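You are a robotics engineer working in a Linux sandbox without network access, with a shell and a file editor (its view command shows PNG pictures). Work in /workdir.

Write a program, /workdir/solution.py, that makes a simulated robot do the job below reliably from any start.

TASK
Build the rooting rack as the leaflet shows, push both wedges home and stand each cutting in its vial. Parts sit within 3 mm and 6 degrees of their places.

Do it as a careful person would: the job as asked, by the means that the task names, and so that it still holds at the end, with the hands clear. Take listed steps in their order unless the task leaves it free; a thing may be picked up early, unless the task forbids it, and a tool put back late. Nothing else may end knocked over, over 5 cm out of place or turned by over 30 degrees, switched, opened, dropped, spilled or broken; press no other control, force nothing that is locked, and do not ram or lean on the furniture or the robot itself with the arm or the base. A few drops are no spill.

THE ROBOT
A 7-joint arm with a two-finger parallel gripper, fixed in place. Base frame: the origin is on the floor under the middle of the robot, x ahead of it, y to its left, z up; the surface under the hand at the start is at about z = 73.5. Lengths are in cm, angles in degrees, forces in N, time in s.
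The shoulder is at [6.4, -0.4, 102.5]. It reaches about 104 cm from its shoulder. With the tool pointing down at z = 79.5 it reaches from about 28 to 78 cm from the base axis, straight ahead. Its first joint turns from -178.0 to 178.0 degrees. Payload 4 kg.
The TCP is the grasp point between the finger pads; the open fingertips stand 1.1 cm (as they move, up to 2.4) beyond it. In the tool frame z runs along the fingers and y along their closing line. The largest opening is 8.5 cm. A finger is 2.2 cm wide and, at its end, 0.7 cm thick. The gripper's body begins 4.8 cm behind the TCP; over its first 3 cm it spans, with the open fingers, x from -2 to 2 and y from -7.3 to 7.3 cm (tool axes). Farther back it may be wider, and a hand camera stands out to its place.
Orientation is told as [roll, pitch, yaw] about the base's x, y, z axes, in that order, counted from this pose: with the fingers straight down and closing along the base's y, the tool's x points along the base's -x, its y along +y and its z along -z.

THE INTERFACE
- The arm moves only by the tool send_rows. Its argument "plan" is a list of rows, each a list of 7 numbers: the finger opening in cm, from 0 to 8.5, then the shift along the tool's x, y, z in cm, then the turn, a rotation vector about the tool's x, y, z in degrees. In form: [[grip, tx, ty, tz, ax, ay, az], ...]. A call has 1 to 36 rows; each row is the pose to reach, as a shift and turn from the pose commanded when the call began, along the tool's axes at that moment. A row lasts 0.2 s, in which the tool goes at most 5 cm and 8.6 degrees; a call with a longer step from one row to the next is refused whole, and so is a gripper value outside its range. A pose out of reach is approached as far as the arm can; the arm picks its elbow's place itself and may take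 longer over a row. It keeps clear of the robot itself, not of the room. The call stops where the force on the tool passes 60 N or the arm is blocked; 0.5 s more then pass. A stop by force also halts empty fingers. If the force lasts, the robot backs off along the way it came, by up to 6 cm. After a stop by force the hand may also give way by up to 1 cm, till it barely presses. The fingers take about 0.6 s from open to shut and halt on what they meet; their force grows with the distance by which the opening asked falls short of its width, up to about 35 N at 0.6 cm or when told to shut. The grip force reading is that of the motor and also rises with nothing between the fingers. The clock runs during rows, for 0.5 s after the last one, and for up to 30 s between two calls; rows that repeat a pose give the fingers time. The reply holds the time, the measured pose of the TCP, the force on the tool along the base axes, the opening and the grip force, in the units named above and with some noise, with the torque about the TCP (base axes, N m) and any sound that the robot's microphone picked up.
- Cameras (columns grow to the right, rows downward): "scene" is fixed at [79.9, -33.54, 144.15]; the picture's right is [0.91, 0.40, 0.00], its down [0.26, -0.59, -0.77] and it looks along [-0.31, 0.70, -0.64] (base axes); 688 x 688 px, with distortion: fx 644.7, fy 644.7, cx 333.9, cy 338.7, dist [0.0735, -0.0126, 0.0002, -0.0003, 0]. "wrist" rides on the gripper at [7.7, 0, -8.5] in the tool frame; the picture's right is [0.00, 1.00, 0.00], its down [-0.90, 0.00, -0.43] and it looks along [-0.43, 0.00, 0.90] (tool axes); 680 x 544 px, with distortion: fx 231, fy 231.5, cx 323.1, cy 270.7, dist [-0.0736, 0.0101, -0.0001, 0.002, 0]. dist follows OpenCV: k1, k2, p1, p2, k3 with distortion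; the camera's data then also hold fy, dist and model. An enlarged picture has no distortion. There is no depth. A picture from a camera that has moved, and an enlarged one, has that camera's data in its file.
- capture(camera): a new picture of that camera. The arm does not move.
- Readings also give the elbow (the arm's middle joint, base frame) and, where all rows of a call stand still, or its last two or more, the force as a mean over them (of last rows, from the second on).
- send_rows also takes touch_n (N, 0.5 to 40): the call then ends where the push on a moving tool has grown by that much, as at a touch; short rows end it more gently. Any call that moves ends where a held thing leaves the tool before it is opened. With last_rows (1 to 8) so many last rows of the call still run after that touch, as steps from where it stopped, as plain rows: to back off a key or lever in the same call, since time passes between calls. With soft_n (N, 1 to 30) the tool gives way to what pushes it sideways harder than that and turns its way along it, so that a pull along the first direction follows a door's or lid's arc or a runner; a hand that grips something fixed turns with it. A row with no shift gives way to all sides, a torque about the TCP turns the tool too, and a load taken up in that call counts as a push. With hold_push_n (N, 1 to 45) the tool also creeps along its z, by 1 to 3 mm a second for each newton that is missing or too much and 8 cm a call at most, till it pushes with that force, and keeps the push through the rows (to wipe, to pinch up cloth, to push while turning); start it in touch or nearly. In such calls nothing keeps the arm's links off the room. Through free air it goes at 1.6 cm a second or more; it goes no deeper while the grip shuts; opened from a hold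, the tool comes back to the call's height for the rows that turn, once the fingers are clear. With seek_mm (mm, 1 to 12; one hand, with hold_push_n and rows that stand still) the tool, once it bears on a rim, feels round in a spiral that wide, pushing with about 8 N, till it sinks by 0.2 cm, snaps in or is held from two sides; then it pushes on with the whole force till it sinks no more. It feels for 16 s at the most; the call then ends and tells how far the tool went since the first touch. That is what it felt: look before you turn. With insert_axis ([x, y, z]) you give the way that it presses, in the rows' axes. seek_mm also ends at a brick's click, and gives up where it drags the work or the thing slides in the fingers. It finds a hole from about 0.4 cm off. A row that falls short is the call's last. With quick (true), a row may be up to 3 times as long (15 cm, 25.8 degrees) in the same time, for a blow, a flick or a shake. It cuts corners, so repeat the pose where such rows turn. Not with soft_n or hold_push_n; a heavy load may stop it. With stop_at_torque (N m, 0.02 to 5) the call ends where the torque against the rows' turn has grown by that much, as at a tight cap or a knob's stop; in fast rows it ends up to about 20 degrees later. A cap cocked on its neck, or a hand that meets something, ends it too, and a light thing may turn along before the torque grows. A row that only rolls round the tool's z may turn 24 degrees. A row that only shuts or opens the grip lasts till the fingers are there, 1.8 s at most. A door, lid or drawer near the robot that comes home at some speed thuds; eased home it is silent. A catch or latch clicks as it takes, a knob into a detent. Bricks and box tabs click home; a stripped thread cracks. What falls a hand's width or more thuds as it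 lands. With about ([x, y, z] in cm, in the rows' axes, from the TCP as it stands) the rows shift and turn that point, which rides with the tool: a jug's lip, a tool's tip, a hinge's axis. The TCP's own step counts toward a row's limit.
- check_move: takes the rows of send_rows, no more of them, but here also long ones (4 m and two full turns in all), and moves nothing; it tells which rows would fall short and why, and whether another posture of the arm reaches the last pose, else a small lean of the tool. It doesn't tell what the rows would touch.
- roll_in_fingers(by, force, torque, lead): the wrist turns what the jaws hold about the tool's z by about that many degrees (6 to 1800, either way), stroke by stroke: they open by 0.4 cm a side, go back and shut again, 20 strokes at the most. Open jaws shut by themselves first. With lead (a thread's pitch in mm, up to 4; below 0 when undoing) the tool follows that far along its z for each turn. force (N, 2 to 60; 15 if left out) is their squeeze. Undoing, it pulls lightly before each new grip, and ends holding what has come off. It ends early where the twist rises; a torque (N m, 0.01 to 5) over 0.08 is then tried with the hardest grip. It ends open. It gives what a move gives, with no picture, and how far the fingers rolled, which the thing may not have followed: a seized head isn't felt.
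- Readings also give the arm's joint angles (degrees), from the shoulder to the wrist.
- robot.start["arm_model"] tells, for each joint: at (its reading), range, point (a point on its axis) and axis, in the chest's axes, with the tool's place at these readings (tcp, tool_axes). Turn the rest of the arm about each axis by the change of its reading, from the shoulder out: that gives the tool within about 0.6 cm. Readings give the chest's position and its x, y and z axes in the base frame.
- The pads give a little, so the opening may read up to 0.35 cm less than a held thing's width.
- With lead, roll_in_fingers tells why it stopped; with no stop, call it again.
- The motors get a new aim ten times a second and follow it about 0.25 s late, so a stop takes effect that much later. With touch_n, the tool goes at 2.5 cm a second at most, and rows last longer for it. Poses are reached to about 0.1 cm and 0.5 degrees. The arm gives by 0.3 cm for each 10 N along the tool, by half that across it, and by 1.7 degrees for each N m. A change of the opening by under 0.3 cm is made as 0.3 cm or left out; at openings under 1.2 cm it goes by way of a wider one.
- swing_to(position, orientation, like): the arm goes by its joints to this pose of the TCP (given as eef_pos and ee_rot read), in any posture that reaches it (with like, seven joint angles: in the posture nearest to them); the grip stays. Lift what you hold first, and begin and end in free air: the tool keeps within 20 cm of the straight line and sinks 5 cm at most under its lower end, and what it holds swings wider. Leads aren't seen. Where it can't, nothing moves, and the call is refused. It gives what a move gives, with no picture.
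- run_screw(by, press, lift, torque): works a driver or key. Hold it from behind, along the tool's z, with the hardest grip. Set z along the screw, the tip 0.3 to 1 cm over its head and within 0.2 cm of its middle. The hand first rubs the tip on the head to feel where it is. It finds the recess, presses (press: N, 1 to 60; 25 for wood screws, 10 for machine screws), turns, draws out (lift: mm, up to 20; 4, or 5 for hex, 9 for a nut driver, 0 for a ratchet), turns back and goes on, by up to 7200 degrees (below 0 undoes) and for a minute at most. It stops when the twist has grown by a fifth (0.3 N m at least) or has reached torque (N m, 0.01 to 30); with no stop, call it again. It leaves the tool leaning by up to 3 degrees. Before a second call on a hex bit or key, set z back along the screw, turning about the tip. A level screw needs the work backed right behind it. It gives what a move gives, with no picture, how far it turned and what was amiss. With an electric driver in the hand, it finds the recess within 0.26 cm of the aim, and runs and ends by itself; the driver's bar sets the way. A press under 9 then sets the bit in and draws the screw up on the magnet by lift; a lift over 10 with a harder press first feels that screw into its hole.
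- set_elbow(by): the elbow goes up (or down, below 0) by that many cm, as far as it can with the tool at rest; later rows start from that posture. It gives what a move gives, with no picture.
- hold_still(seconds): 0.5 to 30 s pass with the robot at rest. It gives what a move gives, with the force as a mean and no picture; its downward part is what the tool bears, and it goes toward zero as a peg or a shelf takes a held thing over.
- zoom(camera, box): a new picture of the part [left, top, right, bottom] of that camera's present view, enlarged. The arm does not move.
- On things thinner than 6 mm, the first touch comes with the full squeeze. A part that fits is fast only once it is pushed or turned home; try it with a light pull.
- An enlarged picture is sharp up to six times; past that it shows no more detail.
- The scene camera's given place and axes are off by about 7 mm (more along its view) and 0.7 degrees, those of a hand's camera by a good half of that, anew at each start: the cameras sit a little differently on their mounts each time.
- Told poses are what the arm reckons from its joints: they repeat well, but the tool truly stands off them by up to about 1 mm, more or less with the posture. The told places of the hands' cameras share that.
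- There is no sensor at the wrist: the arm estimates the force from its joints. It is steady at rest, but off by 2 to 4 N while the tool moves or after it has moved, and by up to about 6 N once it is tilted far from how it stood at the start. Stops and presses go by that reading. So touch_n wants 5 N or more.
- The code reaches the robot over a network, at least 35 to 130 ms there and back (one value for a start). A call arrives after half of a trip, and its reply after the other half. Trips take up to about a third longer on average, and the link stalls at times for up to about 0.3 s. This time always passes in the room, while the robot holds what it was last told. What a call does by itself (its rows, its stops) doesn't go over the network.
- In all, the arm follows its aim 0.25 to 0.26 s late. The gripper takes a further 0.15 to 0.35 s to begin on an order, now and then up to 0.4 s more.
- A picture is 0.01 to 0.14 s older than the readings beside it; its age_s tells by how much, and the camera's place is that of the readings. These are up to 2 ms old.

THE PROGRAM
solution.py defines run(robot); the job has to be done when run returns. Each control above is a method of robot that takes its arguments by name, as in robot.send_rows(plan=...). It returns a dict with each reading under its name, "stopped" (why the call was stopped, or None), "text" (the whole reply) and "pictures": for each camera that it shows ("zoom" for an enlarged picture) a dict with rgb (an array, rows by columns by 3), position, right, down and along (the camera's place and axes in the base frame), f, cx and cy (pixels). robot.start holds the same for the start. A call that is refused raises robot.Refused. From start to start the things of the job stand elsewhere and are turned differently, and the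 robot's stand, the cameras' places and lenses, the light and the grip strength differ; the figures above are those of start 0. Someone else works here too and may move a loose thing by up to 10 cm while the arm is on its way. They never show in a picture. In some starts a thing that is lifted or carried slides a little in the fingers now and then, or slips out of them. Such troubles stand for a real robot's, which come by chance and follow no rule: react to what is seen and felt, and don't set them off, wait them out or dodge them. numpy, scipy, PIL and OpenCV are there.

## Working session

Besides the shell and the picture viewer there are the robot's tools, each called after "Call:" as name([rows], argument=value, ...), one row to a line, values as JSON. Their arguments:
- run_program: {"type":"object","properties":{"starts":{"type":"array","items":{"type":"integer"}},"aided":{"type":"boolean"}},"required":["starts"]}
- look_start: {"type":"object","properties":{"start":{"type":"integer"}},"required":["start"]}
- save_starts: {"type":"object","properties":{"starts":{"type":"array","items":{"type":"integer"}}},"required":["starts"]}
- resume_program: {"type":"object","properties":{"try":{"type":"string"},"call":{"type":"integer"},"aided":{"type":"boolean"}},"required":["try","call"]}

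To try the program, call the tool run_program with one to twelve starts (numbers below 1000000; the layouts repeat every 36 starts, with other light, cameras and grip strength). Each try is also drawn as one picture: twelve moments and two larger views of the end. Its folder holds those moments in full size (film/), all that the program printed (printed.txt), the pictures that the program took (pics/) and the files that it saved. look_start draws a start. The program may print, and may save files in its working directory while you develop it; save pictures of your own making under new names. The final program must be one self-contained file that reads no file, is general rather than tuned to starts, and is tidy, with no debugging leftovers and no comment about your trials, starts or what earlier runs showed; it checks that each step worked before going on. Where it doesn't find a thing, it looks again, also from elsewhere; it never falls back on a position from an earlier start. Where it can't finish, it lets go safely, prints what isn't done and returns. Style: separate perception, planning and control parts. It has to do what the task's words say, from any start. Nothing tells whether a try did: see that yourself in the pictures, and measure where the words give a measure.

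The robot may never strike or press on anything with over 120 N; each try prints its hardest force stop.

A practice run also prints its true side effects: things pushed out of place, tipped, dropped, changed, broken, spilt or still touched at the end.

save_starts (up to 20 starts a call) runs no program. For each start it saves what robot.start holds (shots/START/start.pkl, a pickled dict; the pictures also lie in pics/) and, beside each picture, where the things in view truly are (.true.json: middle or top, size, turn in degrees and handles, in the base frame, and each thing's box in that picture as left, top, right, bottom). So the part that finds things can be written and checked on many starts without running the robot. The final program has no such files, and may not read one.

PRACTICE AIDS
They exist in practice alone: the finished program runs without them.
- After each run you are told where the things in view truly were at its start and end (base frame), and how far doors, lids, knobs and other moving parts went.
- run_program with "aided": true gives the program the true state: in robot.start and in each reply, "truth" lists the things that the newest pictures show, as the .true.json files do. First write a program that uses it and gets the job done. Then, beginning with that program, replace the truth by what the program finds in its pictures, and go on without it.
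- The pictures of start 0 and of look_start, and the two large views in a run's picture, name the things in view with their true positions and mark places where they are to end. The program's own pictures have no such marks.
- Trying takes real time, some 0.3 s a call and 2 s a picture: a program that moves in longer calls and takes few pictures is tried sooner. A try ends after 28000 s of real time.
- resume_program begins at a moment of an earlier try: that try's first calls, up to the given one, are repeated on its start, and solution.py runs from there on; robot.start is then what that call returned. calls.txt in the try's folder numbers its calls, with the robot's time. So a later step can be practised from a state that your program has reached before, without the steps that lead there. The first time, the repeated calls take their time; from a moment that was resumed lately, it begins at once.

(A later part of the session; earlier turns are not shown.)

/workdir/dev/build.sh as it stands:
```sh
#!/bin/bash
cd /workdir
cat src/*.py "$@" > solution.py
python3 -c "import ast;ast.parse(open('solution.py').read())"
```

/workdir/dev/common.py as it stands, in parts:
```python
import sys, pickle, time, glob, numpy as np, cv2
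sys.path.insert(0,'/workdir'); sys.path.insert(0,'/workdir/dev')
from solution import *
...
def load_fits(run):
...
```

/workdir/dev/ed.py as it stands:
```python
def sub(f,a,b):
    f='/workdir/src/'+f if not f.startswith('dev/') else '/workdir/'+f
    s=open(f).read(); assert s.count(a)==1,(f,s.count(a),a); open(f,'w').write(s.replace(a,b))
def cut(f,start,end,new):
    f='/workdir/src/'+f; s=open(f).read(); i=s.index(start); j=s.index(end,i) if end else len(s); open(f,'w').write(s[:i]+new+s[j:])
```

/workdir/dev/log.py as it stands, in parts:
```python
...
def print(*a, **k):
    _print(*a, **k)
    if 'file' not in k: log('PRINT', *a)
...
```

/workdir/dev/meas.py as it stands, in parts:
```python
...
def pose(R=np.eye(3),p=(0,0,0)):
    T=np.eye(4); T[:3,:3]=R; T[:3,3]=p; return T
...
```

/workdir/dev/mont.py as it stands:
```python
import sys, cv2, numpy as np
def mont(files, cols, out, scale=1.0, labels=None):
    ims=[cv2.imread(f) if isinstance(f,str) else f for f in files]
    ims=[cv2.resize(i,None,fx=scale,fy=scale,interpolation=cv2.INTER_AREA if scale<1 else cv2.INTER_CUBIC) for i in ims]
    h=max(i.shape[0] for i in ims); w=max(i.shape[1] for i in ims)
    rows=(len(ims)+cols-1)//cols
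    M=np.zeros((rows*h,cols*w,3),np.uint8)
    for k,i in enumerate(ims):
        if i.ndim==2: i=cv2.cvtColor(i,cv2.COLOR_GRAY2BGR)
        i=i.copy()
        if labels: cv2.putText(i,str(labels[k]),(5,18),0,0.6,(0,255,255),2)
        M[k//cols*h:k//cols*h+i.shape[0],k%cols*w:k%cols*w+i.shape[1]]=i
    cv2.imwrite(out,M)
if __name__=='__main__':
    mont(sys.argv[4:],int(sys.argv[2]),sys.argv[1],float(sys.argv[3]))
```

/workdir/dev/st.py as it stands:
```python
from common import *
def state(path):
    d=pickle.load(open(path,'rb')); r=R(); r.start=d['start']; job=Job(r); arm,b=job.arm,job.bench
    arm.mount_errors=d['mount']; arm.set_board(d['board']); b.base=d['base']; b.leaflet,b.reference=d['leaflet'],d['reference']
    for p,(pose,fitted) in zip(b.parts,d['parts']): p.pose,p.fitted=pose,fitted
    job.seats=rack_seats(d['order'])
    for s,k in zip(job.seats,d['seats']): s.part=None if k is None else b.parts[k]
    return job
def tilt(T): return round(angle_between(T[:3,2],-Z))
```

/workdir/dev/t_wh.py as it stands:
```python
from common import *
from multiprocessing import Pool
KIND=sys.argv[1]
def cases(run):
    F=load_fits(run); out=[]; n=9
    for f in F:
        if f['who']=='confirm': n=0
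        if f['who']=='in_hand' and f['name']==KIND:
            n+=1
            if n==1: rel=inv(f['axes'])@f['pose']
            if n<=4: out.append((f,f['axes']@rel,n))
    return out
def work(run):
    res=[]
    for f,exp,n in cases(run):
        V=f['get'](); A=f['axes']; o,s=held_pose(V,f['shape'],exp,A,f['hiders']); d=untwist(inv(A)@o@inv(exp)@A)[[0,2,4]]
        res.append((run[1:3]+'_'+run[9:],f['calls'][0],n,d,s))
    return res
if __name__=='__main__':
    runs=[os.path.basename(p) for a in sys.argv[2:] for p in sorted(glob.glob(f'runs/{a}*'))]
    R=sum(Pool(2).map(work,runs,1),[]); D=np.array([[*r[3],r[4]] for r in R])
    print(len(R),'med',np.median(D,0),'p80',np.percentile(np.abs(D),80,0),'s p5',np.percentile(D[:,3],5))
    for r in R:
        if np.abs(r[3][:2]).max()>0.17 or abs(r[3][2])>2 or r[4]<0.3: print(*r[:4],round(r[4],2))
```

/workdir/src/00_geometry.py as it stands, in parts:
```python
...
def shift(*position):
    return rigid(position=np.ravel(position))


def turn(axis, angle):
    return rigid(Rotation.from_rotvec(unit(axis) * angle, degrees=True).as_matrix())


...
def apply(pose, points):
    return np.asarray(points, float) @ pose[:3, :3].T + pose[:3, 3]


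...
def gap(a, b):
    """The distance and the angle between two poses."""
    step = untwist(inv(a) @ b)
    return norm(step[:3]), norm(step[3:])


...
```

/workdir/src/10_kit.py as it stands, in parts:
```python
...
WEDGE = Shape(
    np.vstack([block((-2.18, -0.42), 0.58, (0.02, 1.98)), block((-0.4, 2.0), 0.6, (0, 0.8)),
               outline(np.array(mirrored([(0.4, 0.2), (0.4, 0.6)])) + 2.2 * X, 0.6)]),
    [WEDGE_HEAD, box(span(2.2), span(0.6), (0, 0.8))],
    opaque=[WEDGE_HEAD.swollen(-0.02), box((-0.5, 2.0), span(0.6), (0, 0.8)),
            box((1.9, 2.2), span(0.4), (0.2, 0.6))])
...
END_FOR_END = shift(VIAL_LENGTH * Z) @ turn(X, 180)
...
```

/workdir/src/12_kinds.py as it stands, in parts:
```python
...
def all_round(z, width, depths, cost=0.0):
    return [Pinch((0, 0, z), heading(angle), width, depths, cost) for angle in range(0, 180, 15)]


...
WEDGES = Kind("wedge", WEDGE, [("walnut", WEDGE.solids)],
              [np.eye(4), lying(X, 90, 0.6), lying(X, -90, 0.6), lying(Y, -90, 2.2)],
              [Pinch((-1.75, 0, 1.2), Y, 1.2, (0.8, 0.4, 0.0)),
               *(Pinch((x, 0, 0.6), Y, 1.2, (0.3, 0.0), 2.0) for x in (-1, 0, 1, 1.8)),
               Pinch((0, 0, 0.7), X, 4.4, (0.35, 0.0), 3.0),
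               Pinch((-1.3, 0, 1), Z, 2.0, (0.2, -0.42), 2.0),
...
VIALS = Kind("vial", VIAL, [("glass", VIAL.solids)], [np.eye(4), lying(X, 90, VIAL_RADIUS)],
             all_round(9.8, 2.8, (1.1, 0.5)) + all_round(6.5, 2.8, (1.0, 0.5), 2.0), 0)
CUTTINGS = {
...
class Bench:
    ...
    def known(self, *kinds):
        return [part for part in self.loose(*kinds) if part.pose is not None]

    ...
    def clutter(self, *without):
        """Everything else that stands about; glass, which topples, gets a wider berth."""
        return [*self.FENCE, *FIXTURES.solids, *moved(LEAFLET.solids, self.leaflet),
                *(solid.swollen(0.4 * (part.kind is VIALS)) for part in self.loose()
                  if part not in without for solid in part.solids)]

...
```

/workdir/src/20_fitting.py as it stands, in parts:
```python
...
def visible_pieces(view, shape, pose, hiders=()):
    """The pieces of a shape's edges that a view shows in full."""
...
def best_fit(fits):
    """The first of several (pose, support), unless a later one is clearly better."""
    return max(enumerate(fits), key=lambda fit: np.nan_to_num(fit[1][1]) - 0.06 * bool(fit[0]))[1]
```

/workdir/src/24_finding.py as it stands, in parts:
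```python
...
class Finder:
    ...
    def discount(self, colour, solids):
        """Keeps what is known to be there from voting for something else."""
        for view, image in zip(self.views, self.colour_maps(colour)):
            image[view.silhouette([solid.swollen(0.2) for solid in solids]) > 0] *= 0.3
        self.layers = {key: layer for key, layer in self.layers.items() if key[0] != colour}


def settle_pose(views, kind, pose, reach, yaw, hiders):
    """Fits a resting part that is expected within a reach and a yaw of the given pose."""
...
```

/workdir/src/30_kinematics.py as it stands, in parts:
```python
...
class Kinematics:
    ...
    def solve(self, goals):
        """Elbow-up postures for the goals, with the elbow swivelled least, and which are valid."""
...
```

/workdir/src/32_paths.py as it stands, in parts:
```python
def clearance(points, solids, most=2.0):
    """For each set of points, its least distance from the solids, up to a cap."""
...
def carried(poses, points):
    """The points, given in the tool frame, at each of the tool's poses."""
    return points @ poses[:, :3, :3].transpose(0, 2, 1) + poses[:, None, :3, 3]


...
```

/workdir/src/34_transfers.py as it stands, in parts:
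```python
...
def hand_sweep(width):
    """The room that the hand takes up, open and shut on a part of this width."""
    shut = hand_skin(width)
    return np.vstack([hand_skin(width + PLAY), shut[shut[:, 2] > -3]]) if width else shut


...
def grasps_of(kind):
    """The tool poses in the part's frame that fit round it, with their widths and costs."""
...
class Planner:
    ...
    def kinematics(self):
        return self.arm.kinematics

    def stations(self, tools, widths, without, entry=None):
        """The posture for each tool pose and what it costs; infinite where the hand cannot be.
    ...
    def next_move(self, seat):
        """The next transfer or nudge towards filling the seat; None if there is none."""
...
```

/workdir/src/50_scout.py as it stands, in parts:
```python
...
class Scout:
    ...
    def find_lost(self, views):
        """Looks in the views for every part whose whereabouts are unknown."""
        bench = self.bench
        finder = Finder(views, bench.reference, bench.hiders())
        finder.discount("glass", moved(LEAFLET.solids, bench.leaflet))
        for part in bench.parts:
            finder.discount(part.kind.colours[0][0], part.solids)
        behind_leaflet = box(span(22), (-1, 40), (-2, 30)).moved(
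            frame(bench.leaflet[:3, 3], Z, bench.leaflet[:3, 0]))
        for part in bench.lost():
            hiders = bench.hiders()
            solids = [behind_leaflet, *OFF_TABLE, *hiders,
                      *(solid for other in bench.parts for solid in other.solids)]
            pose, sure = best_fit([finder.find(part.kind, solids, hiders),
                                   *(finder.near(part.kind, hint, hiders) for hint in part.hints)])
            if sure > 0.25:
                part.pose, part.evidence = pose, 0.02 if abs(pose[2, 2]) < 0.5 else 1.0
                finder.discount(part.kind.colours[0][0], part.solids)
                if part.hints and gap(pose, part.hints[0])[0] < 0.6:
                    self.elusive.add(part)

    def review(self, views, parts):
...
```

View /workdir/runs/052_start15/pics/000_scene.png

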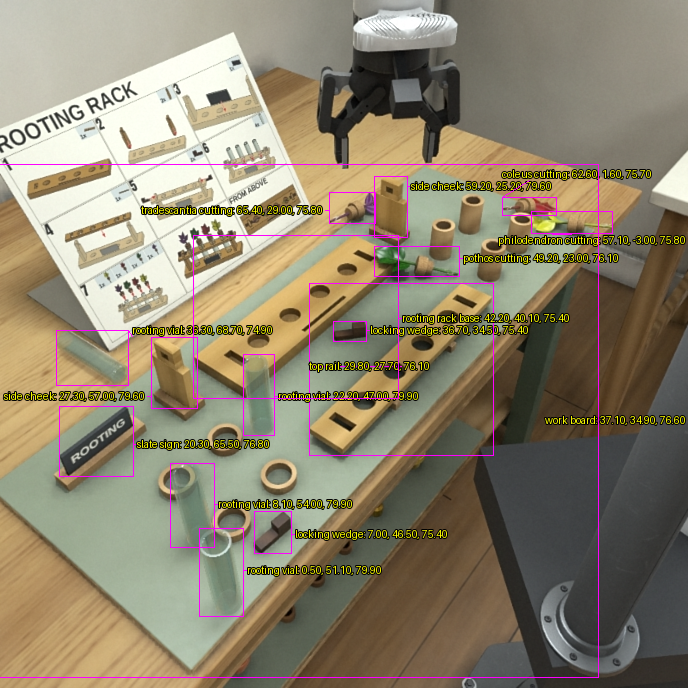

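```bash
cd /workdir; cat src/10_kit.py src/30_kinematics.py src/32_paths.py
```

```text
# ==================================================================================================
# The kit and the hand
# ==================================================================================================

BOARD_HEIGHT = 74.4                    # over the floor, roughly; it is measured at the start
BOARD_X, BOARD_Y, TABLE_Z = (-44, 44), (-23.5, 9), -0.9
BASE_TOP, RAIL_SEAT, RAIL_TOP, SOCKET_FLOOR = 2.0, 8.0, 9.0, 0.8
MORTISE_X, SOCKETS_X, SLOT_Y = 13.8, (-9.6, -3.2, 3.2, 9.6), -3.5
VIAL_RADIUS, VIAL_LENGTH = 1.4, 11.0
RINGS = list(itertools.product((-31.0, -23.5), (-7.5, -16.0)))
TUBES = list(itertools.product((23.5, 32.0), (-7.5, -16.0)))
CHEEK_RESTS = (shift(-22.5, 1.5, 1.36), shift(22.5, 1.5, 1.36))
SLATE_REST, RAIL_REST = shift(-33.5, 2.5, 0.4), shift(0, -17.5, 1.2)


def pierced_top(half_width, z):
    """The top edges that the base and the rail share: outline, mortises and round holes."""
    return np.vstack([rectangle(span(17), span(half_width), z, 2.0)]
                     + [rectangle((x - 0.64, x + 0.64), span(1.64), z) for x in span(MORTISE_X)]
                     + [circle(1.46, z, x, count=10) for x in SOCKETS_X])


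def mirrored(half_profile):
    return [(0, y, z) for y, z in half_profile] + [(0, -y, z) for y, z in half_profile[::-1]]


BASE = Shape(np.vstack([pierced_top(4.5, BASE_TOP),
                        rectangle(span(4.54), (SLOT_Y - 0.29, SLOT_Y + 0.29), BASE_TOP)]),
             [box(span(17), span(4.5), (0, BASE_TOP))])
FIXTURES = Shape(
    np.vstack([circle(r, 1.2, x, y, 8) for x, y in RINGS for r in (1.48, 2.0)]
              + [circle(r, 5.4, x, y, 8) for x, y in TUBES for r in (1.1, 1.7)]),
    [post(2.0, (0, 1.2), x, y) for x, y in RINGS] + [post(1.7, (0, 5.4), x, y) for x, y in TUBES]
    + [box((x - 1.7, x + 1.7), (-1.3, 4.3), (0, 1.2)) for x in span(22.5)]
    + [box((-39.05, -27.95), (1.3, 3.7), (0, 1.2))]
    + [box((x - 0.5, x + 0.5), (-20.7, -14.3), (0, 1.2)) for x in span(6.4)])

# A cheek's origin is amid its lower shoulders, a cutting's under its collar, the others' underneath.
CHEEK = Shape(
    np.vstack([prism(mirrored([(2.67, 0.03), (2.67, 5.97)]), 0.57 * X, 0.9),
               prism(mirrored([(1.6, -1), (1.6, 0)]), 0.6 * X, 0.6),
               prism(mirrored([(1.6, 6), (1.6, 8.6)]), 0.6 * X, 0.6),
               prism(mirrored([(0.64, 7), (0.64, 7.86)]), 0.6 * X, 0.6),
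               rectangle(span(0.45), span(1.45), 8.75, 0.6)]),
    [box(span(0.6), span(2.7), (0, 6)), box(span(0.6), span(1.6), (-1.15, 8.75))],
    opaque=[box(span(0.58), span(2.68), (0.02, 5.98)), box(span(0.6), span(1.6), (-1, 8.6))])
SLATE = Shape(block(span(4.5), 0.25, (0, 4), 0.9), [box(span(4.5), span(0.25), (0, 4))])
RAIL = Shape(np.vstack([pierced_top(2.5, 1.0), rectangle(span(17), span(2.5), 0.0, 2.0)]),
             [box(span(17), span(2.5), (0, 1))])
WEDGE_HEAD = box((-2.2, -0.4), span(0.6), (0, 2))
WEDGE = Shape(
    np.vstack([block((-2.18, -0.42), 0.58, (0.02, 1.98)), block((-0.4, 2.0), 0.6, (0, 0.8)),
               outline(np.array(mirrored([(0.4, 0.2), (0.4, 0.6)])) + 2.2 * X, 0.6)]),
    [WEDGE_HEAD, box(span(2.2), span(0.6), (0, 0.8))],
    opaque=[WEDGE_HEAD.swollen(-0.02), box((-0.5, 2.0), span(0.6), (0, 0.8)),
            box((1.9, 2.2), span(0.4), (0.2, 0.6))])
VIAL = Shape(
    np.vstack([circle(r, z) for r, z in ((1.4, 11), (1.2, 11), (1.08, 10.89), (1.08, 0.4), (1.4, 0.2))]),
    [post(VIAL_RADIUS, (0, VIAL_LENGTH))], [(1.4, 0.2, 11), (1.08, 0.4, 10.89)], [])
VIAL_ENDS = Shape(np.vstack([VIAL.edges, circle(1.2, 0)]), VIAL.solids, [], [])
END_FOR_END = shift(VIAL_LENGTH * Z) @ turn(X, 180)
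CORK = [post(1.45, (0, 1.3)), post(1.35, (1.2, 1.4)), post(1.05, (-0.9, 0))]
STEM = post(0.2, (-5, 5.2))
LEAF_FAN = [box(span(2.2), span(0.7), (3.2, 6.0)), box(span(1.2), span(0.7), (6.0, 7.9))]
CUTTING = Shape(
    np.vstack([circle(r, z) for r, z in ((1.35, 1.4), (1.45, 1.3), (1.45, 0), (0.93, -1))]),
    [*CORK, STEM, *LEAF_FAN],
    [(1.45, 0, 1.3), (1.05, -0.88, 0), (0.2, -4.8, -1), (0.2, 1.4, 3.0)], [*CORK, STEM])
LEAFLET = Shape(rectangle(span(21), (0, 29.7), 0.0, 2.5), [box(span(21), (-0.5, 29.7), (-0.8, 0))])
LEAFLET_LEAN = shift(0, 0, -0.3) @ turn(X, 60)

PAD_LENGTH = 3.75
FINGERS_DOWN = np.diag([-1.0, 1.0, -1.0])   # the tool's axes at zero roll, pitch and yaw


def fingertip(opening):
    """How far the fingertips stand beyond the TCP; the fingers swing on links."""
    return np.sqrt(5.715 ** 2 - (opening / 2 - 0.52) ** 2) - 3.28


def link(a, b, half_width, half_thickness):
    a, b = np.array(a, float), np.array(b, float)
    return Solid(frame((a + b) / 2, b - a, X), (half_width, half_thickness, norm(b - a) / 2 + 0.5))


@lru_cache(maxsize=None)
def hand_solids(opening):
    """The hand in the tool frame, pads first."""
    tip, half = fingertip(opening), opening / 2
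    crank = np.interp(opening, (0, 4, 8.5), (5.7, 6.3, 6.3)), -6.3 - 0.29 * opening
    finger = [box(span(1.1), (half, half + 0.7), (tip - PAD_LENGTH, tip)),
              box(span(0.75), (half + 0.7, half + 1.35), (tip - 4.2, tip - 0.65)),
              box(span(1.4), (half + 0.15, half + 2.5), (tip - 5.6, tip - 3.9)),
              link((0, half + 2.5, tip - 5), (0, *crank), 1.7, 0.65),
              link((0, half + 0.75, tip - 4.6), (0, 1.27, -7.9), 1.95, 0.6),
              link((0, 3.5, -8.6), (0, *crank), 0.6, 0.8)]
    return [part.moved(turn(Z, side)) for part in finger for side in (0, 180)] + [
        box(span(1.5), span(2.6), (-7, -4.8)), box(span(1.5), span(4.2), (-10.2, -6.8)),
        post(3.8, (-24, -10.1)), box((-5.7, -3.4), span(1.4), (-12.5, -8.2)),
        box((3.5, 8), span(4.8), (-17.7, -13.9)), box((3.5, 7), span(0.7), (-13.3, -10.2)),
        box((6.2, 9.9), span(1.4), (-11.7, -8.1))]


@lru_cache(maxsize=None)
def hand_skin(opening):
    return np.vstack([solid.skin(0.6 if k < 4 else 1.5)
                      for k, solid in enumerate(hand_solids(opening))])


# ==================================================================================================
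# Planning: the arm's postures and paths
# ==================================================================================================

class Kinematics:
    """The arm's joints in the board frame. Every method works on many postures at once."""

    MARGIN = np.array([10, 8, 10, 6, 12, 6, 12])

    def __init__(self, model, chest):
        self.at, limits = np.array(model["at"]), np.array(model["range"])
        self.low, self.high = limits[:, 0] + self.MARGIN, limits[:, 1] - self.MARGIN
        self.low[3] = 14  # short of a straight elbow, where the arm loses its way
        self.points, self.axes = apply(chest, model["point"]), unit(model["axis"]) @ chest[:3, :3].T
        tool_axes = Rotation.from_matrix(np.transpose(model["tool_axes"])).as_matrix()
        self.tool = chest @ rigid(tool_axes, model["tcp"])
        self.shoulder, self.ahead = self.points[1], bearing(chest[:3, 0])

    def forward(self, q):
        """The tool's poses, and a point on each joint's axis with that axis."""
        poses, points, axes = np.tile(np.eye(4), (len(q), 1, 1)), [], []
        for point, axis, angle in zip(self.points, self.axes, np.radians(q - self.at).T):
            points.append(poses[:, :3, :3] @ point + poses[:, :3, 3])
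            axes.append(poses[:, :3, :3] @ axis)
            joint = np.tile(np.eye(4), (len(q), 1, 1))
            joint[:, :3, :3] = Rotation.from_rotvec(angle[:, None] * axis).as_matrix()
            joint[:, :3, 3] = point - joint[:, :3, :3] @ point
            poses = poses @ joint
        return poses @ self.tool, np.stack(points, 1), np.stack(axes, 1)

    @staticmethod
    def joint_step(rates, error):
        damped = rates.transpose(0, 2, 1) @ rates + np.eye(6)
        return np.degrees(rates @ np.linalg.solve(damped, error[..., None]))[..., 0]

    def follow(self, goals, q, steps=12, limited=True, tolerance=0.1):
        """The postures near q, with the same elbow swivel, that come nearest to the goals."""
        q, lever = np.array(q, float), 20.0
        for _ in range(steps):
            poses, points, axes = self.forward(q)
            spin = Rotation.from_matrix(goals[:, :3, :3] @ poses[:, :3, :3].transpose(0, 2, 1))
            error = np.hstack([goals[:, :3, 3] - poses[:, :3, 3], lever * spin.as_rotvec()])
            rates = np.concatenate([np.cross(axes, poses[:, None, :3, 3] - points), lever * axes], 2)
            rates[:, 2] = 0
            step = self.joint_step(rates, error)
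            stuck = ((q <= self.low) & (step < 0)) | ((q >= self.high) & (step > 0))
            if limited and stuck.any():
                step = self.joint_step(rates * ~stuck[..., None], error)
            q += step * np.minimum(1, 35 / (np.abs(step).max(1, keepdims=True) + 1e-9))
            q = np.clip(q, self.low, self.high) if limited else wrapped(q)
        return q, norm(error, axis=1) < tolerance

    def solve(self, goals):
        """Elbow-up postures for the goals, with the elbow swivelled least, and which are valid."""
        wrists = goals[:, :3, 3] - 31 * goals[:, :3, 2] - self.shoulder
        seeds = np.tile([0.0, 30, 0, 85, 0, 60, 0], (len(goals), 1))
        seeds[:, 0] = wrapped(bearing(wrists.T) - self.ahead)
        seeds[:, 6] = wrapped(bearing(goals[:, :3, 0].T) - bearing(wrists.T))
        plain, reached = self.follow(goals, seeds, 22, limited=False)
        best, costs = plain.copy(), np.full(len(goals), np.inf)
        for swivel, flip in itertools.product((0, -40, 40), (False, True)):
            todo = np.flatnonzero(reached & (costs > 0.5))
            if not len(todo):
                break
            q = plain[todo] + (0, 0, swivel, 0, 0, 0, 0)
            if flip:
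                q = wrapped(q * (1, 1, 1, 1, 1, -1, 1) + (0, 0, 0, 0, 180, 0, 180))
            q, valid = self.follow(goals[todo], q, 12 if swivel else 3, limited=False)
            cost = np.where(valid & self.allowed(q), self.strain(q), np.inf)
            better = cost < costs[todo]
            best[todo[better]], costs[todo[better]] = q[better], cost[better]
        return best, np.isfinite(costs)

    def allowed(self, q):
        in_front = (np.abs(q[:, 0]) < 118) & (q[:, 1] > -35)  # the robot's own body is behind
        return ((q >= self.low) & (q <= self.high)).all(1) & in_front

    def strain(self, q):
        """Grows as joints near their limits, the wrist straightens, or the elbow swivels."""
        room = np.c_[np.minimum(q - self.low, self.high - q), np.abs(q[:, 5]) + 5]
        return (np.maximum(0, 1 - room / 25) ** 2).sum(1) + np.abs(q[:, 2]) / 100


def clearance(points, solids, most=2.0):
    """For each set of points, its least distance from the solids, up to a cap."""
    least = np.full(len(points), most)
    owner, points = np.repeat(np.arange(len(points)), points.shape[1]), points.reshape(-1, 3)
    low, high = points.min(0), points.max(0)
    for solid in solids:
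        centre, reach = solid.pose[:3, 3], np.abs(solid.pose[:3, :3]) @ solid.half + most
        if (centre + reach > low).all() and (centre - reach < high).all():
            near = np.flatnonzero(points[:, 2] < centre[2] + reach[2])
            for axis in (0, 1):
                near = near[np.abs(points[near, axis] - centre[axis]) < reach[axis]]
            np.minimum.at(least, owner[near], solid.distance(points[near]))
    return least


def carried(poses, points):
    """The points, given in the tool frame, at each of the tool's poses."""
    return points @ poses[:, :3, :3].transpose(0, 2, 1) + poses[:, None, :3, 3]


def arm_clearance(kinematics, q, solids):
    """How far forearm and wrist stay from the solids."""
    poses, joints, _ = kinematics.forward(q)
    wrist = joints[:, 5, None]
    ends = np.stack([joints[:, 3], poses[:, :3, 3] - 22 * poses[:, :3, 2]], 1)
    spine = np.hstack([wrist + share * (ends - wrist) for share in (0, 0.3, 0.6, 1)])
    return clearance(spine, solids, 8.0) - 5.5


def between(*postures):
    """Closely spaced postures along straight lines in joint space."""
    legs = [np.linspace(a, b, int(np.abs((b - a) * (2, 2, 1, 2, 1, 1, 1)).max() / 6) + 2)[1:]
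            for a, b in zip(postures, postures[1:])]
    return np.vstack(legs)


def waypoints(kinematics, ends):
    """Postures that a route may pass: its ends, the same raised, and some strewn in between."""
    random, poses, found = np.random.default_rng(0), kinematics.forward(ends)[0], [ends]
    inward = unit((kinematics.shoulder - poses[:, :3, 3]) * (1, 1, 0))
    for rise in (2, 4, 7, 11, 16, 22):
        raised = shift(rise * Z) @ poses
        above, reached = kinematics.follow(raised, found[-1])
        raised[~reached, :3, 3] += 0.4 * rise * inward[~reached]
        found.append(kinematics.follow(raised, above)[0])
    strewn = (ends[0] + random.random((60, 1)) * (ends[1] - ends[0]) + (0, -20, 0, 5, 0, 0, 0)
              + random.normal(size=(60, 7)) * (10, 12, 0, 12, 15, 15, 15))
    return np.vstack([*found, strewn[kinematics.allowed(strewn)]])


def plan_route(kinematics, start, goal, points, solids):
    """Postures to pass from start to goal that keep the points (tool frame) clear; or None."""
    ends = kinematics.forward(np.array([start, goal]))[0]
    tight = clearance(carried(ends, points), solids, 3.0) - 0.2
    if tight[1] < -0.2:
        return None

    def clear(postures):
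        tools = kinematics.forward(postures)[0]
        away = norm(tools[:, None, :3, 3] - ends[:, :3, 3], axis=2)
        needed = np.minimum(2.8, (tight + 0.15 * np.maximum(0, away - 3)).min(1))
        return ((clearance(carried(tools, points), solids, 3.0) >= needed)
                & (arm_clearance(kinematics, postures, solids) > 0))

    nodes = waypoints(kinematics, np.array([start, goal]))
    nodes = np.vstack([nodes[:2], nodes[2:][clear(nodes[2:])]])
    lengths = 15 + norm((nodes - nodes[:, None]) * (2, 2, 1, 1.5, 0.7, 0.7, 0.4), axis=2)
    passable = lru_cache(None)(lambda a, b: clear(between(nodes[a], nodes[b])).all())
    while True:
        toward_goal, path = dijkstra(lengths, indices=1, return_predecessors=True)[1], [0]
        if toward_goal[0] < 0:
            return None
        while path[-1] != 1:
            path.append(toward_goal[path[-1]])
        blocked = next((leg for leg in zip(path, path[1:]) if not passable(*leg)), None)
        if blocked is None:
            return nodes[path[1:]]
        lengths[blocked] = lengths[blocked[::-1]] = np.inf


def leaning(position, side, lean):
    """A tool pose with the camera towards the given bearing and the fingers leaning away from it."""
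    return frame(position, -Z - np.tan(np.radians(lean)) * heading(side), heading(side))


def lookout(kinematics, tool, points, solids):
    """The posture that comes nearest to a tool pose, raised where something tall stands."""
    goals = np.array([shift(rise * Z) @ tool for rise in range(0, 20, 2)])
    q = np.clip(kinematics.solve(goals)[0], kinematics.low, kinematics.high)
    q = kinematics.follow(goals, q)[0]
    return q[np.argmax(clearance(carried(kinematics.forward(q)[0], points), solids, 3.0))]
```

```bash
cd /workdir; python3 - <<'E'
import sys; sys.path.insert(0,'/workdir/dev')
from ed import *
sub('12_kinds.py','''             all_round(9.8, 2.8, (1.1, 0.5)) + all_round(6.5, 2.8, (1.0, 0.5), 2.0), 0)''',
'''             [*all_round(9.8, 2.8, (1.1, 0.5)), *all_round(6.5, 2.8, (1.0, 0.5), 2.0),
              *all_round(2.6, 2.8, (0.8,), 4.0)], 0)''')
sub('50_scout.py','''                part.pose, part.evidence = pose, 0.02 if abs(pose[2, 2]) < 0.5 else 1.0
                finder.discount(part.kind.colours[0][0], part.solids)
                if part.hints and gap(pose, part.hints[0])[0] < 0.6:
                    self.elusive.add(part)
''','''                self.note_found(part, pose)
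                finder.discount(part.kind.colours[0][0], part.solids)

    def note_found(self, part, pose):
        """A part that turns up just where it was keeps what is known about it."""
        for way in [pose, pose @ END_FOR_END] if part.kind is VIALS else [pose]:
            if part.hints and gap(way, part.hints[0])[0] < 0.6:
                part.pose = way
                return self.elusive.add(part)
        part.pose, part.evidence = pose, 0.02 if abs(pose[2, 2]) < 0.5 else 1.0
''')
E
dev/build.sh; cat > dev/t_x.py <<'E'
from st import *
import time
job=state('runs/051_start15/state433.pkl'); b=job.bench; P=job.planner
seat=next(s for s in job.seats if not s.part); t=time.time()
for _ in range(3):
    m=P.next_move(seat); print(m and (m.grasp[:3,3],m.goal[:3,3],m.goal[:3,2],bool(m.seat),tilt(m.part.pose@m.grasp),tilt(m.goal@m.grasp),m.cost),time.time()-t)
    if m is None or m.seat: break
    m.part.pose=m.goal
E
OMP_NUM_THREADS=1 dev/py dev/t_x.py; dev/lg 051_start19 215 440 | grep -v "send_\|swing" | head -120
```

```text
None 67.31735730171204
#222 fit check_seated WEDGE [219, 220, 222] [ 0. 0. 0.01 0. -0.01 -0.01] s0.55 at [-14. 0. 9.01]
#222 fit check_seated WEDGE [219, 220, 222] [-0. 0.01 0.02 -0.06 0.5 -0.29] s0.55 at [-14. 0.01 9.02]
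#222 SEATED left wedge [0.01 0.01]
#222 PLAN right wedge ('wedge', ([ 4.3 , -10.85, 0. ]), '>', ([15.7, 0. , 9. ]), True, (1.2), 10, 10, (1.4))
#227 fit confirm WEDGE [226, 227] [ 0.01 -0.02 0. 0. 0. 0.04] s0.61 at [ 4.3 -10.83 0. ]
#227 fit confirm WEDGE [226, 227] [ 0.01 -0.02 0. 0. 0. 0.09] s0.60 at [ 4.3 -10.83 0. ]
#227 fit confirm WEDGE [226, 227] [ 0.01 -0.01 -0. 0. 0. -0.08] s0.61 at [ 4.29 -10.84 -0. ]
#230 fit confirm WEDGE [229, 230] [-0.47 0.8 0. 0. 0. 2.27] s0.27 at [ 4.56 -11.77 0. ]
#230 fit confirm WEDGE [229, 230] [-0. 0.03 0. 0. 0. 0.01] s0.01 at [ 4.29 -10.87 0. ]
#230 fit confirm WEDGE [229, 230] [-0.28 1.71 0. 0. 0. 14.47] s0.34 at [ 4.14 -12.89 0. ]
#230 PRINT right wedge: the wedge lies otherwise than it seemed
#231 PLAN right wedge ('wedge', ([ 4.14, -12.89, 0. ]), '>', ([15.7, 0. , 9. ]), True, (1.2), 0, 0, (4.3))
#235 fit confirm WEDGE [234, 235] [ 0.1 -0.43 0. 0. 0. -2.82] s0.03 at [ 4.04 -12.4 0. ]
#235 fit confirm WEDGE [234, 235] [-0.01 -0.05 0. 0. 0. -0.31] s0.01 at [ 4.15 -12.83 0. ]
#235 fit confirm WEDGE [234, 235] [ 0.34 1.31 0. 0. 0. 10.9 ] s0.07 at [ 3.86 -14.45 0. ]
#235 PRINT right wedge: the wedge is not where it was
#255 found wedge (([ 8.92, -8.73, 0. ]), ([0., 0., 1.])) 0.78
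#255 fit near WEDGE [239, 241, 243, 245] [-0.14 0.95 -0.62 1.42 -1.06 -5.78] s0.17 at [ 4.31 -13.84 -0.62]
#255 PLAN right wedge ('wedge', ([ 8.92, -8.73, 0. ]), '>', ([15.7, 0. , 9. ]), True, (1.2), 0, 0, (2.2))
#259 fit confirm WEDGE [258, 259] [0.01 0.01 0. 0. 0. 0.15] s0.71 at [ 8.91 -8.74 -0. ]
#259 fit confirm WEDGE [258, 259] [0.01 0.01 0. 0. 0. 0.15] s0.71 at [ 8.91 -8.74 -0. ]
#259 fit confirm WEDGE [258, 259] [0.01 0.01 0. 0. 0. 0.15] s0.70 at [ 8.91 -8.74 0. ]
#262 fit confirm WEDGE [261, 262] [0.04 0.02 0. 0. 0. 0.2 ] s0.65 at [ 8.87 -8.76 -0. ]
#262 fit confirm WEDGE [261, 262] [0.04 0.02 0. 0. 0. 0.19] s0.65 at [ 8.87 -8.76 -0. ]
#262 fit confirm WEDGE [261, 262] [0.04 0.02 0. 0. 0. 0.21] s0.65 at [ 8.87 -8.76 -0. ]
#271 held WEDGE [268, 269, 271] [ 0.03 0.01 0.02 -0. -0.01 -0. ] s0.63 at [16.63 -0.03 12.46]
#276 held WEDGE [273, 274, 276] [-0.5 0.03 0.63 -0. -1.41 -0. ] s0.67 at [16.9 -0.03 8.66]
#276 PRINT right wedge: the wedge has slid in the fingers
#282 held WEDGE [279, 280, 282] [ 0.56 0.01 -0.54 0.04 -2.17 0.08] s0.71 at [17.08 -0.04 13.18]
#282 PRINT right wedge: the wedge has slid in the fingers
#288 held WEDGE [285, 286, 288] [-0.67 -0.07 0.63 0.03 1.59 0. ] s0.55 at [16.03 0.02 11.77]
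#288 PRINT right wedge: the wedge has slid in the fingers
#294 held WEDGE [291, 292, 294] [ 0.04 0.04 0.04 -0.02 0.21 -0.03] s0.51 at [16.63 -0. 12.5 ]
#299 held WEDGE [296, 297, 299] [ 0.01 -0. 0.01 0. 0.02 -0. ] s0.50 at [17.47 -0.02 9.22]
#305 held WEDGE [302, 303, 305] [ 0.61 0.01 -0.57 -0.01 0.78 0. ] s0.55 at [16.35 0. 9.59]
#311 fit check_seated WEDGE [308, 309, 311] [ 0.01 0.01 0. -0.01 0.01 0.01] s0.14 at [15.69 -0.01 9. ]
#311 fit check_seated WEDGE [308, 309, 311] [ 0.03 0.82 -0.02 0.78 -0.05 1.03] s0.27 at [15.67 -0.82 8.98]
#311 SEATED right wedge False
#311 PRINT right wedge: the wedge does not sit in its place
#331 found wedge (([18.45, 0.24, 0. ]), ([0., 0., 1.])) 0.5
#331 fit near WEDGE [315, 317, 319, 321] [-0.41 0.01 0.05 -2.23 -0.04 2.43] s0.31 at [16.08 -0.82 9.02]
#331 PLAN right wedge None
#331 PRINT right wedge: no wedge is to be had
#351 found wedge (([18.46, 0.23, 0. ]), ([0., 0., 1.])) 0.49
#351 fit near WEDGE [335, 337, 339, 341] [-0.02 0.12 0.19 0.42 2.21 2.8 ] s0.58 at [18.48 0.12 0.19]
#351 PLAN right wedge ('wedge', ([18.48, 0.12, 0.19]), '>', ([15.7, 0. , 9. ]), True, (1.2), 2, 0, (5.6))
#356 fit confirm WEDGE [355, 356] [-0.05 -0.01 0. 0. 0. -0.57] s0.52 at [18.53 0.15 0.19]
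#356 fit confirm WEDGE [355, 356] [-0.05 0.03 0. 0. 0. 0.27] s0.52 at [18.53 0.1 0.19]
#356 fit confirm WEDGE [355, 356] [-0.05 -0.01 0. -0. 0. -0.6 ] s0.52 at [18.53 0.15 0.19]
#359 fit confirm WEDGE [358, 359] [-0.02 0.04 0. 0. 0. 0.43] s0.46 at [18.55 0.1 0.19]
#359 fit confirm WEDGE [358, 359] [-0.02 0.04 0. -0. -0. 0.31] s0.46 at [18.55 0.1 0.19]
#359 fit confirm WEDGE [358, 359] [ 1.84 1.4 -0. 0. -0. 9.51] s0.58 at [16.87 -1.62 0.19]
#359 PRINT right wedge: the wedge lies otherwise than it seemed
#360 PLAN right wedge None
#360 PRINT right wedge: no wedge is to be had
#380 found wedge (([18.49, 0.17, 0. ]), ([0., 0., 1.])) 0.47
#380 fit near WEDGE [364, 366, 368, 370] [ 0.05 -0.74 -0.04 2.39 -1.36 -3.34] s0.40 at [16.63 -0.92 0.14]
#380 PLAN right wedge None
#380 PRINT right wedge: no wedge is to be had
#400 found wedge (([18.49, 0.26, 0. ]), ([0., 0., 1.])) 0.51
#400 fit near WEDGE [384, 386, 388, 390] [-0.01 -0.04 -0.16 -0.09 3.86 -0.01] s0.61 at [18.5 0.21 -0.16]
#400 PLAN right wedge ('wedge', ([18.5 , 0.21, -0.16]), '>', ([ 14.52, -20. , 0. ]), False, (1.2), 6, 10, (6.5))
#404 fit confirm WEDGE [403, 404] [ 0.01 0.08 0. 0. 0. -1.79] s0.61 at [18.49 0.16 -0.16]
#404 fit confirm WEDGE [403, 404] [ 0.01 0.08 0. -0. -0. -1.45] s0.61 at [18.49 0.16 -0.16]
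#404 fit confirm WEDGE [403, 404] [-0.01 0.08 0. 0. 0. -1.81] s0.61 at [18.52 0.16 -0.16]
#407 fit confirm WEDGE [406, 407] [ 0.06 0.05 -0. -0. 0. 0.25] s0.49 at [18.43 0.11 -0.16]
#407 fit confirm WEDGE [406, 407] [ 0.06 0.05 0. -0. 0. 0.31] s0.49 at [18.43 0.1 -0.16]
#407 fit confirm WEDGE [406, 407] [ 0.07 0.05 -0. -0. 0. 0.34] s0.50 at [18.43 0.1 -0.16]
#416 held WEDGE [413, 414, 416] [ 1.39 -0. -0.7 -0.02 0.16 0.01] s0.51 at [ 13.04 -19.95 12.91]
#416 PRINT right wedge: the wedge has slid in the fingers
#422 held WEDGE [419, 420, 422] [ 0.83 -0.03 -0.75 -0.07 -14.03 -0.08] s0.59 at [ 13.89 -20.03 12.89]
#422 PRINT right wedge: the wedge has slid in the fingers
#428 held WEDGE [425, 426, 428] [-0.04 0.07 -0.02 -0. 0.02 0.03] s0.46 at [ 14.46 -20.22 13.24]
#433 PLAN right wedge ('wedge', ([ 14.45, -20.26, 0. ]), '>', ([15.7, 0. , 9. ]), True, (1.2), 10, 10, (1.5))
#437 fit confirm WEDGE [436, 437] [-0.61 -0.07 0. 0. 0. -3.09] s0.42 at [ 13.86 -20.08 0. ]
#437 fit confirm WEDGE [436, 437] [-0.11 -0.11 0. 0. 0. -2.16] s0.37 at [ 14.28 -20.35 0. ]
#437 fit confirm WEDGE [436, 437] [-1.49 -0. 0. 0. 0. -3.34] s0.52 at [ 13.12 -19.58 0. ]
#437 PRINT right wedge: the wedge lies otherwise than it seemed
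#438 PLAN right wedge ('wedge', ([ 13.12, -19.58, 0. ]), '>', ([15.7, 0. , 9. ]), True, (1.2), 10, 10, (1.5))
```

```bash
cd /workdir; cat > dev/t_x.py <<'E'
from st import *
import time
job=state('runs/051_start15/state433.pkl'); b=job.bench; P=job.planner
seat=next(s for s in job.seats if not s.part); print(seat.name)
part=b.known(VIALS)[0]
grasps,widths,costs=grasps_of(VIALS)
t=time.time()
_,c=P.stations(part.pose@grasps,widths,[part]); ok=np.isfinite(c); print(ok.sum(),len(c),time.time()-t)
T=part.pose@grasps
sel=[k for k in range(len(c)) if costs[k]>=4 and tilt(T[k])<35 and abs(T[k][2,1])<0.3]
print(part.pose)
for k in sel:
    pts=carried(T[k][None],hand_sweep(2.8))
    print(tilt(T[k]),T[k][:3,2],T[k][:3,1],clearance(pts,b.GROUND,1.),clearance(pts,b.clutter(part),2.),P.kinematics.solve(T[k][None])[1],c[k])
E
OMP_NUM_THREADS=1 dev/py dev/t_x.py | head -50
```

```text
vial 4
6 3600 0.24506378173828125
[[  1.     0.    -0.02 -24.21]
 [  0.02  -0.     1.    10.66]
 [ -0.    -1.    -0.     0.5 ]
 [  0.     0.     0.     1.  ]]
30 [ 0.01 -0.5  -0.87] [ 1.    0.02 -0.  ] [0.16] [-0.14] [False] inf
30 [ 0.01 -0.5  -0.87] [-1.   -0.02  0.  ] [0.16] [0.21] [False] inf
20 [ 0.01 -0.34 -0.94] [ 1.    0.02 -0.  ] [0.27] [-0.31] [False] inf
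20 [ 0.01 -0.34 -0.94] [-1.   -0.02  0.  ] [0.27] [1.39] [False] inf
10 [ 0.   -0.17 -0.98] [ 1.    0.02 -0.  ] [0.42] [0.56] [False] inf
10 [ 0.   -0.17 -0.98] [-1.   -0.02  0.  ] [0.42] [1.63] [False] inf
0 [ 0. -0. -1.] [ 1.    0.02 -0.  ] [0.6] [1.45] [ True] 1.770214634168394
0 [ 0. -0. -1.] [-1.   -0.02  0.  ] [0.6] [1.57] [ True] 2.606298313756306
10 [-0.    0.17 -0.98] [ 1.    0.02 -0.  ] [0.42] [1.56] [ True] 0.0400000035390519
10 [-0.    0.17 -0.98] [-1.   -0.02  0.  ] [0.42] [1.56] [ True] 0.8996036684467734
20 [-0.01  0.34 -0.94] [ 1.    0.02 -0.  ] [0.27] [1.6] [ True] 1.2081906112499177
20 [-0.01  0.34 -0.94] [-1.   -0.02  0.  ] [0.27] [1.6] [ True] 1.5970238976940199
30 [-0.01  0.5  -0.87] [ 1.    0.02 -0.  ] [0.16] [1.67] [ True] inf
30 [-0.01  0.5  -0.87] [-1.   -0.02  0.  ] [0.16] [1.67] [ True] inf
33 [-0.21 -0.51 -0.84] [ 0.97  0.02 -0.26] [-0.39] [-0.39] [False] inf
33 [-0.21 -0.51 -0.84] [-0.97 -0.02  0.26] [-0.39] [-0.39] [False] inf
25 [-0.23 -0.35 -0.91] [ 0.97  0.02 -0.26] [-0.27] [-0.4] [False] inf
25 [-0.23 -0.35 -0.91] [-0.97 -0.02  0.26] [-0.27] [-0.27] [False] inf
18 [-0.25 -0.18 -0.95] [ 0.97  0.02 -0.26] [-0.12] [-0.39] [False] inf
18 [-0.25 -0.18 -0.95] [-0.97 -0.02  0.26] [-0.12] [0.48] [False] inf
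15 [-0.26 -0.01 -0.97] [ 0.97  0.02 -0.26] [0.05] [-0.21] [ True] inf
15 [-0.26 -0.01 -0.97] [-0.97 -0.02  0.26] [0.05] [1.47] [ True] inf
18 [-0.26  0.17 -0.95] [ 0.97  0.02 -0.26] [-0.12] [1.05] [ True] inf
18 [-0.26  0.17 -0.95] [-0.97 -0.02  0.26] [-0.12] [1.37] [ True] inf
25 [-0.25  0.34 -0.91] [ 0.97  0.02 -0.26] [-0.27] [1.33] [ True] inf
25 [-0.25  0.34 -0.91] [-0.97 -0.02  0.26] [-0.27] [1.33] [ True] inf
33 [-0.24  0.49 -0.84] [ 0.97  0.02 -0.26] [-0.39] [1.37] [ True] inf
33 [-0.24  0.49 -0.84] [-0.97 -0.02  0.26] [-0.39] [1.37] [ True] inf
15 [ 0.26  0.01 -0.97] [-0.97 -0.02 -0.26] [0.05] [1.81] [False] inf
15 [ 0.26  0.01 -0.97] [0.97 0.02 0.26] [0.05] [1.81] [False] inf
18 [ 0.26 -0.17 -0.95] [-0.97 -0.02 -0.26] [-0.12] [1.85] [False] inf
18 [ 0.26 -0.17 -0.95] [0.97 0.02 0.26] [-0.12] [1.85] [False] inf
25 [ 0.25 -0.34 -0.91] [-0.97 -0.02 -0.26] [-0.27] [1.93] [False] inf
25 [ 0.25 -0.34 -0.91] [0.97 0.02 0.26] [-0.27] [1.5] [False] inf
33 [ 0.24 -0.49 -0.84] [-0.97 -0.02 -0.26] [-0.39] [1.3] [False] inf
33 [ 0.24 -0.49 -0.84] [0.97 0.02 0.26] [-0.39] [1.3] [False] inf
33 [ 0.21  0.51 -0.84] [-0.97 -0.02 -0.26] [-0.39] [1.95] [ True] inf
33 [ 0.21  0.51 -0.84] [0.97 0.02 0.26] [-0.39] [1.95] [ True] inf
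25 [ 0.23  0.35 -0.91] [-0.97 -0.02 -0.26] [-0.27] [1.86] [ True] inf
25 [ 0.23  0.35 -0.91] [0.97 0.02 0.26] [-0.27] [1.86] [ True] inf
18 [ 0.25  0.18 -0.95] [-0.97 -0.02 -0.26] [-0.12] [1.81] [ True] inf
18 [ 0.25  0.18 -0.95] [0.97 0.02 0.26] [-0.12] [1.81] [ True] inf
```

```bash
cd /workdir; sed -i 's/^END_FOR_END = shift(VIAL_LENGTH \* Z) @ turn(X, 180)/END_FOR_END = shift(VIAL_LENGTH * Z) @ turn(Y, 180)/' src/10_kit.py; dev/build.sh; cat > dev/t_x.py <<'E'
from st import *
import time
job=state('runs/051_start15/state433.pkl'); b=job.bench; P=job.planner
v=b.known(VIALS)[0]; v.pose=v.pose@turn(Z,180)
seat=next(s for s in job.seats if not s.part); t=time.time()
for _ in range(3):
    m=P.next_move(seat); print(m and (m.grasp[:3,3],m.goal[:3,3],m.goal[:3,2],bool(m.seat),tilt(m.part.pose@m.grasp),tilt(m.goal@m.grasp),m.cost),time.time()-t)
    if m is None or m.seat: break
    m.part.pose=m.goal
E
OMP_NUM_THREADS=1 dev/py dev/t_x.py & (for k in CUTTING VIAL; do OMP_NUM_THREADS=1 dev/py dev/t_wh.py $k 051_start8 051_start13 051_start14 051_start16 051_start21; done); wait; cat dev/show2.py | head -40
```

```text
74 med [ 0.01  0.01 -0.02  0.64] p80 [0.06 0.06 0.16 0.69] s p5 0.4439715987538508
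51_14 603 2 [ 0.19 -0.03 -1.18] 0.72
(array([0.  , 1.54, 2.33]), array([ 19.5, -16. ,   1.4]), array([-1.,  0.,  0.]), False, 10, 10, np.float64(4.853724497780146)) 88.06206035614014
(array([ 0.  ,  1.43, 11.  ]), array([9.6, 0. , 0.8]), array([0., 0., 1.]), True, 40, 50, np.float64(3.251061368590083)) 88.6332151889801
67 med [ 0.01  0.   -0.02  0.5 ] p80 [0.06 0.08 0.24 0.54] s p5 0.4353260323075455
51_8 432 3 [0.01 0.51 0.63] 0.56
51_8 488 1 [-0.1   1.36  0.36] 0.51
51_8 494 2 [-0.07  1.28  0.32] 0.52
51_8 499 3 [-0.06  1.37  0.38] 0.51
51_8 507 4 [-0.05  1.32  0.24] 0.56
51_21 410 1 [ 0.12  1.21 -0.06] 0.48
51_21 416 2 [ 0.17  1.16 -0.02] 0.5
51_21 421 3 [ 0.18  1.31 -0.42] 0.46
51_21 428 4 [ 0.12  1.16 -0.49] 0.58
from common import *
# show2 RUN call[:who]... : whole picture with fitted rack and (cyan) part
run=sys.argv[1]; F=load_fits(run); ims=[]; size=int(os.environ.get('SZ',760))
for a in sys.argv[2:]:
    c,_,who=a.partition(':'); c=int(c)
    fs=[f for f in F if c in f['calls'] and who in f['who']]; f=fs[0]; v=f['get']()[f['calls'].index(c)]
    k=size/v.size[0]; im=cv2.resize(bgr(v),None,fx=k,fy=k,interpolation=cv2.INTER_CUBIC)
    po=f['pose'] if os.environ.get('IN') else f['out']
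    for pc in visible_pieces(v,f['shape'],po,f['hiders']):
        for q in (v.project(apply(po,pc[::2]))+0.5)*k-0.5: cv2.circle(im,(int(round(q[0])),int(round(q[1]))),1,(0,0,255),-1)
    cv2.putText(im,f"{c} {f['who']} {f['s']:.2f}",(4,14),0,0.5,(255,255,255)); ims.append(cv2.copyMakeBorder(im,0,size-len(im),0,0,0))
n=int(os.environ.get('COLS',2))
while len(ims)%n: ims.append(0*ims[0])
cv2.imwrite('view/a.png',np.vstack([np.hstack(ims[i:i+n]) for i in range(0,len(ims),n)]))
```

```bash
cd /workdir; SZ=500 COLS=3 dev/py dev/show2.py 051_start19 356 404 407 413 414 437; cat > dev/t_x.py <<'E'
from common import *
F=load_fits('051_start19'); seen=set()
for f in F:
    if f['who']=='confirm' and f['name']=='WEDGE' and f['calls'][0] not in seen:
        seen.add(f['calls'][0]); V=f['get'](); out=[]
        for yaw in (0,90,180,270):
            c=apply(f['pose'],np.array([-1.3,0,0])); p=shift(c)@turn(Z,yaw)@shift(-c)@f['pose']; p[2,3]=0
            r=best_fit(settle_pose(V,WEDGES,p,a,b,f['hiders']) for a,b in ((0.3,4),(1,12)))
            out.append((round(r[1],2),sum(len(visible_pieces(v,WEDGE,r[0],f['hiders'])) for v in V)))
        print(f['calls'],f['pose'][:3,3],f['pose'][:3,0],out)
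E
OMP_NUM_THREADS=1 dev/py dev/t_x.py
```

```text
[180, 181] [-25.83  -0.94   0.  ] [0.38 0.92 0.  ] [(np.float64(0.69), 89), (np.float64(0.27), 74), (np.float64(0.43), 88), (np.float64(0.32), 75)]
[183, 184] [-25.9   -1.03   0.  ] [0.38 0.93 0.  ] [(np.float64(0.62), 76), (np.float64(0.2), 68), (np.float64(0.56), 65), (np.float64(0.28), 74)]
[226, 227] [  4.3  -10.85   0.  ] [-0.97  0.23  0.  ] [(np.float64(0.61), 83), (np.float64(0.28), 71), (np.float64(0.32), 75), (np.float64(0.23), 72)]
[229, 230] [  4.3  -10.83   0.  ] [-0.97  0.23  0.  ] [(np.float64(0.34), 28), (np.float64(0.16), 67), (np.float64(0.13), 67), (np.float64(0.21), 43)]
[234, 235] [  4.14 -12.89   0.  ] [-1.   -0.02  0.  ] [(np.float64(0.03), 77), (np.float64(0.29), 65), (np.float64(0.14), 70), (np.float64(0.01), 67)]
[258, 259] [ 8.92 -8.73  0.  ] [-0.98  0.19  0.  ] [(np.float64(0.71), 86), (np.float64(0.31), 76), (np.float64(0.37), 83), (np.float64(0.28), 79)]
[261, 262] [ 8.91 -8.74 -0.  ] [-0.98  0.19  0.  ] [(np.float64(0.65), 72), (np.float64(0.28), 74), (np.float64(0.32), 71), (np.float64(0.33), 44)]
[355, 356] [18.48  0.12  0.19] [-0.99 -0.11 -0.04] [(np.float64(0.54), 57), (np.float64(0.23), 79), (np.float64(0.51), 39), (np.float64(0.31), 74)]
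[358, 359] [18.53  0.15  0.19] [-0.99 -0.1  -0.04] [(np.float64(0.59), 20), (np.float64(0.18), 58), (np.float64(0.48), 36), (np.float64(0.33), 78)]
[403, 404] [18.5   0.21 -0.16] [-0.99 -0.11 -0.07] [(np.float64(0.61), 56), (np.float64(0.25), 71), (np.float64(0.63), 38), (np.float64(0.26), 82)]
[406, 407] [18.49  0.16 -0.16] [-0.99 -0.08 -0.07] [(np.float64(0.51), 52), (np.float64(0.17), 69), (np.float64(0.5), 34), (np.float64(0.3), 60)]
[436, 437] [ 14.45 -20.26   0.  ] [ 0.87 -0.5   0.  ] [(np.float64(0.52), 74), (np.float64(0.21), 71), (np.float64(0.53), 77), (np.float64(0.2), 71)]
[441, 442] [ 13.12 -19.58   0.  ] [ 0.84 -0.55  0.  ] [(np.float64(0.49), 76), (np.float64(0.21), 71), (np.float64(0.23), 76), (np.float64(0.16), 72)]
[444, 445] [ 12.75 -19.4    0.  ] [ 0.82 -0.57  0.  ] [(np.float64(0.57), 80), (np.float64(0.3), 50), (np.float64(0.26), 60), (np.float64(0.28), 61)]
```

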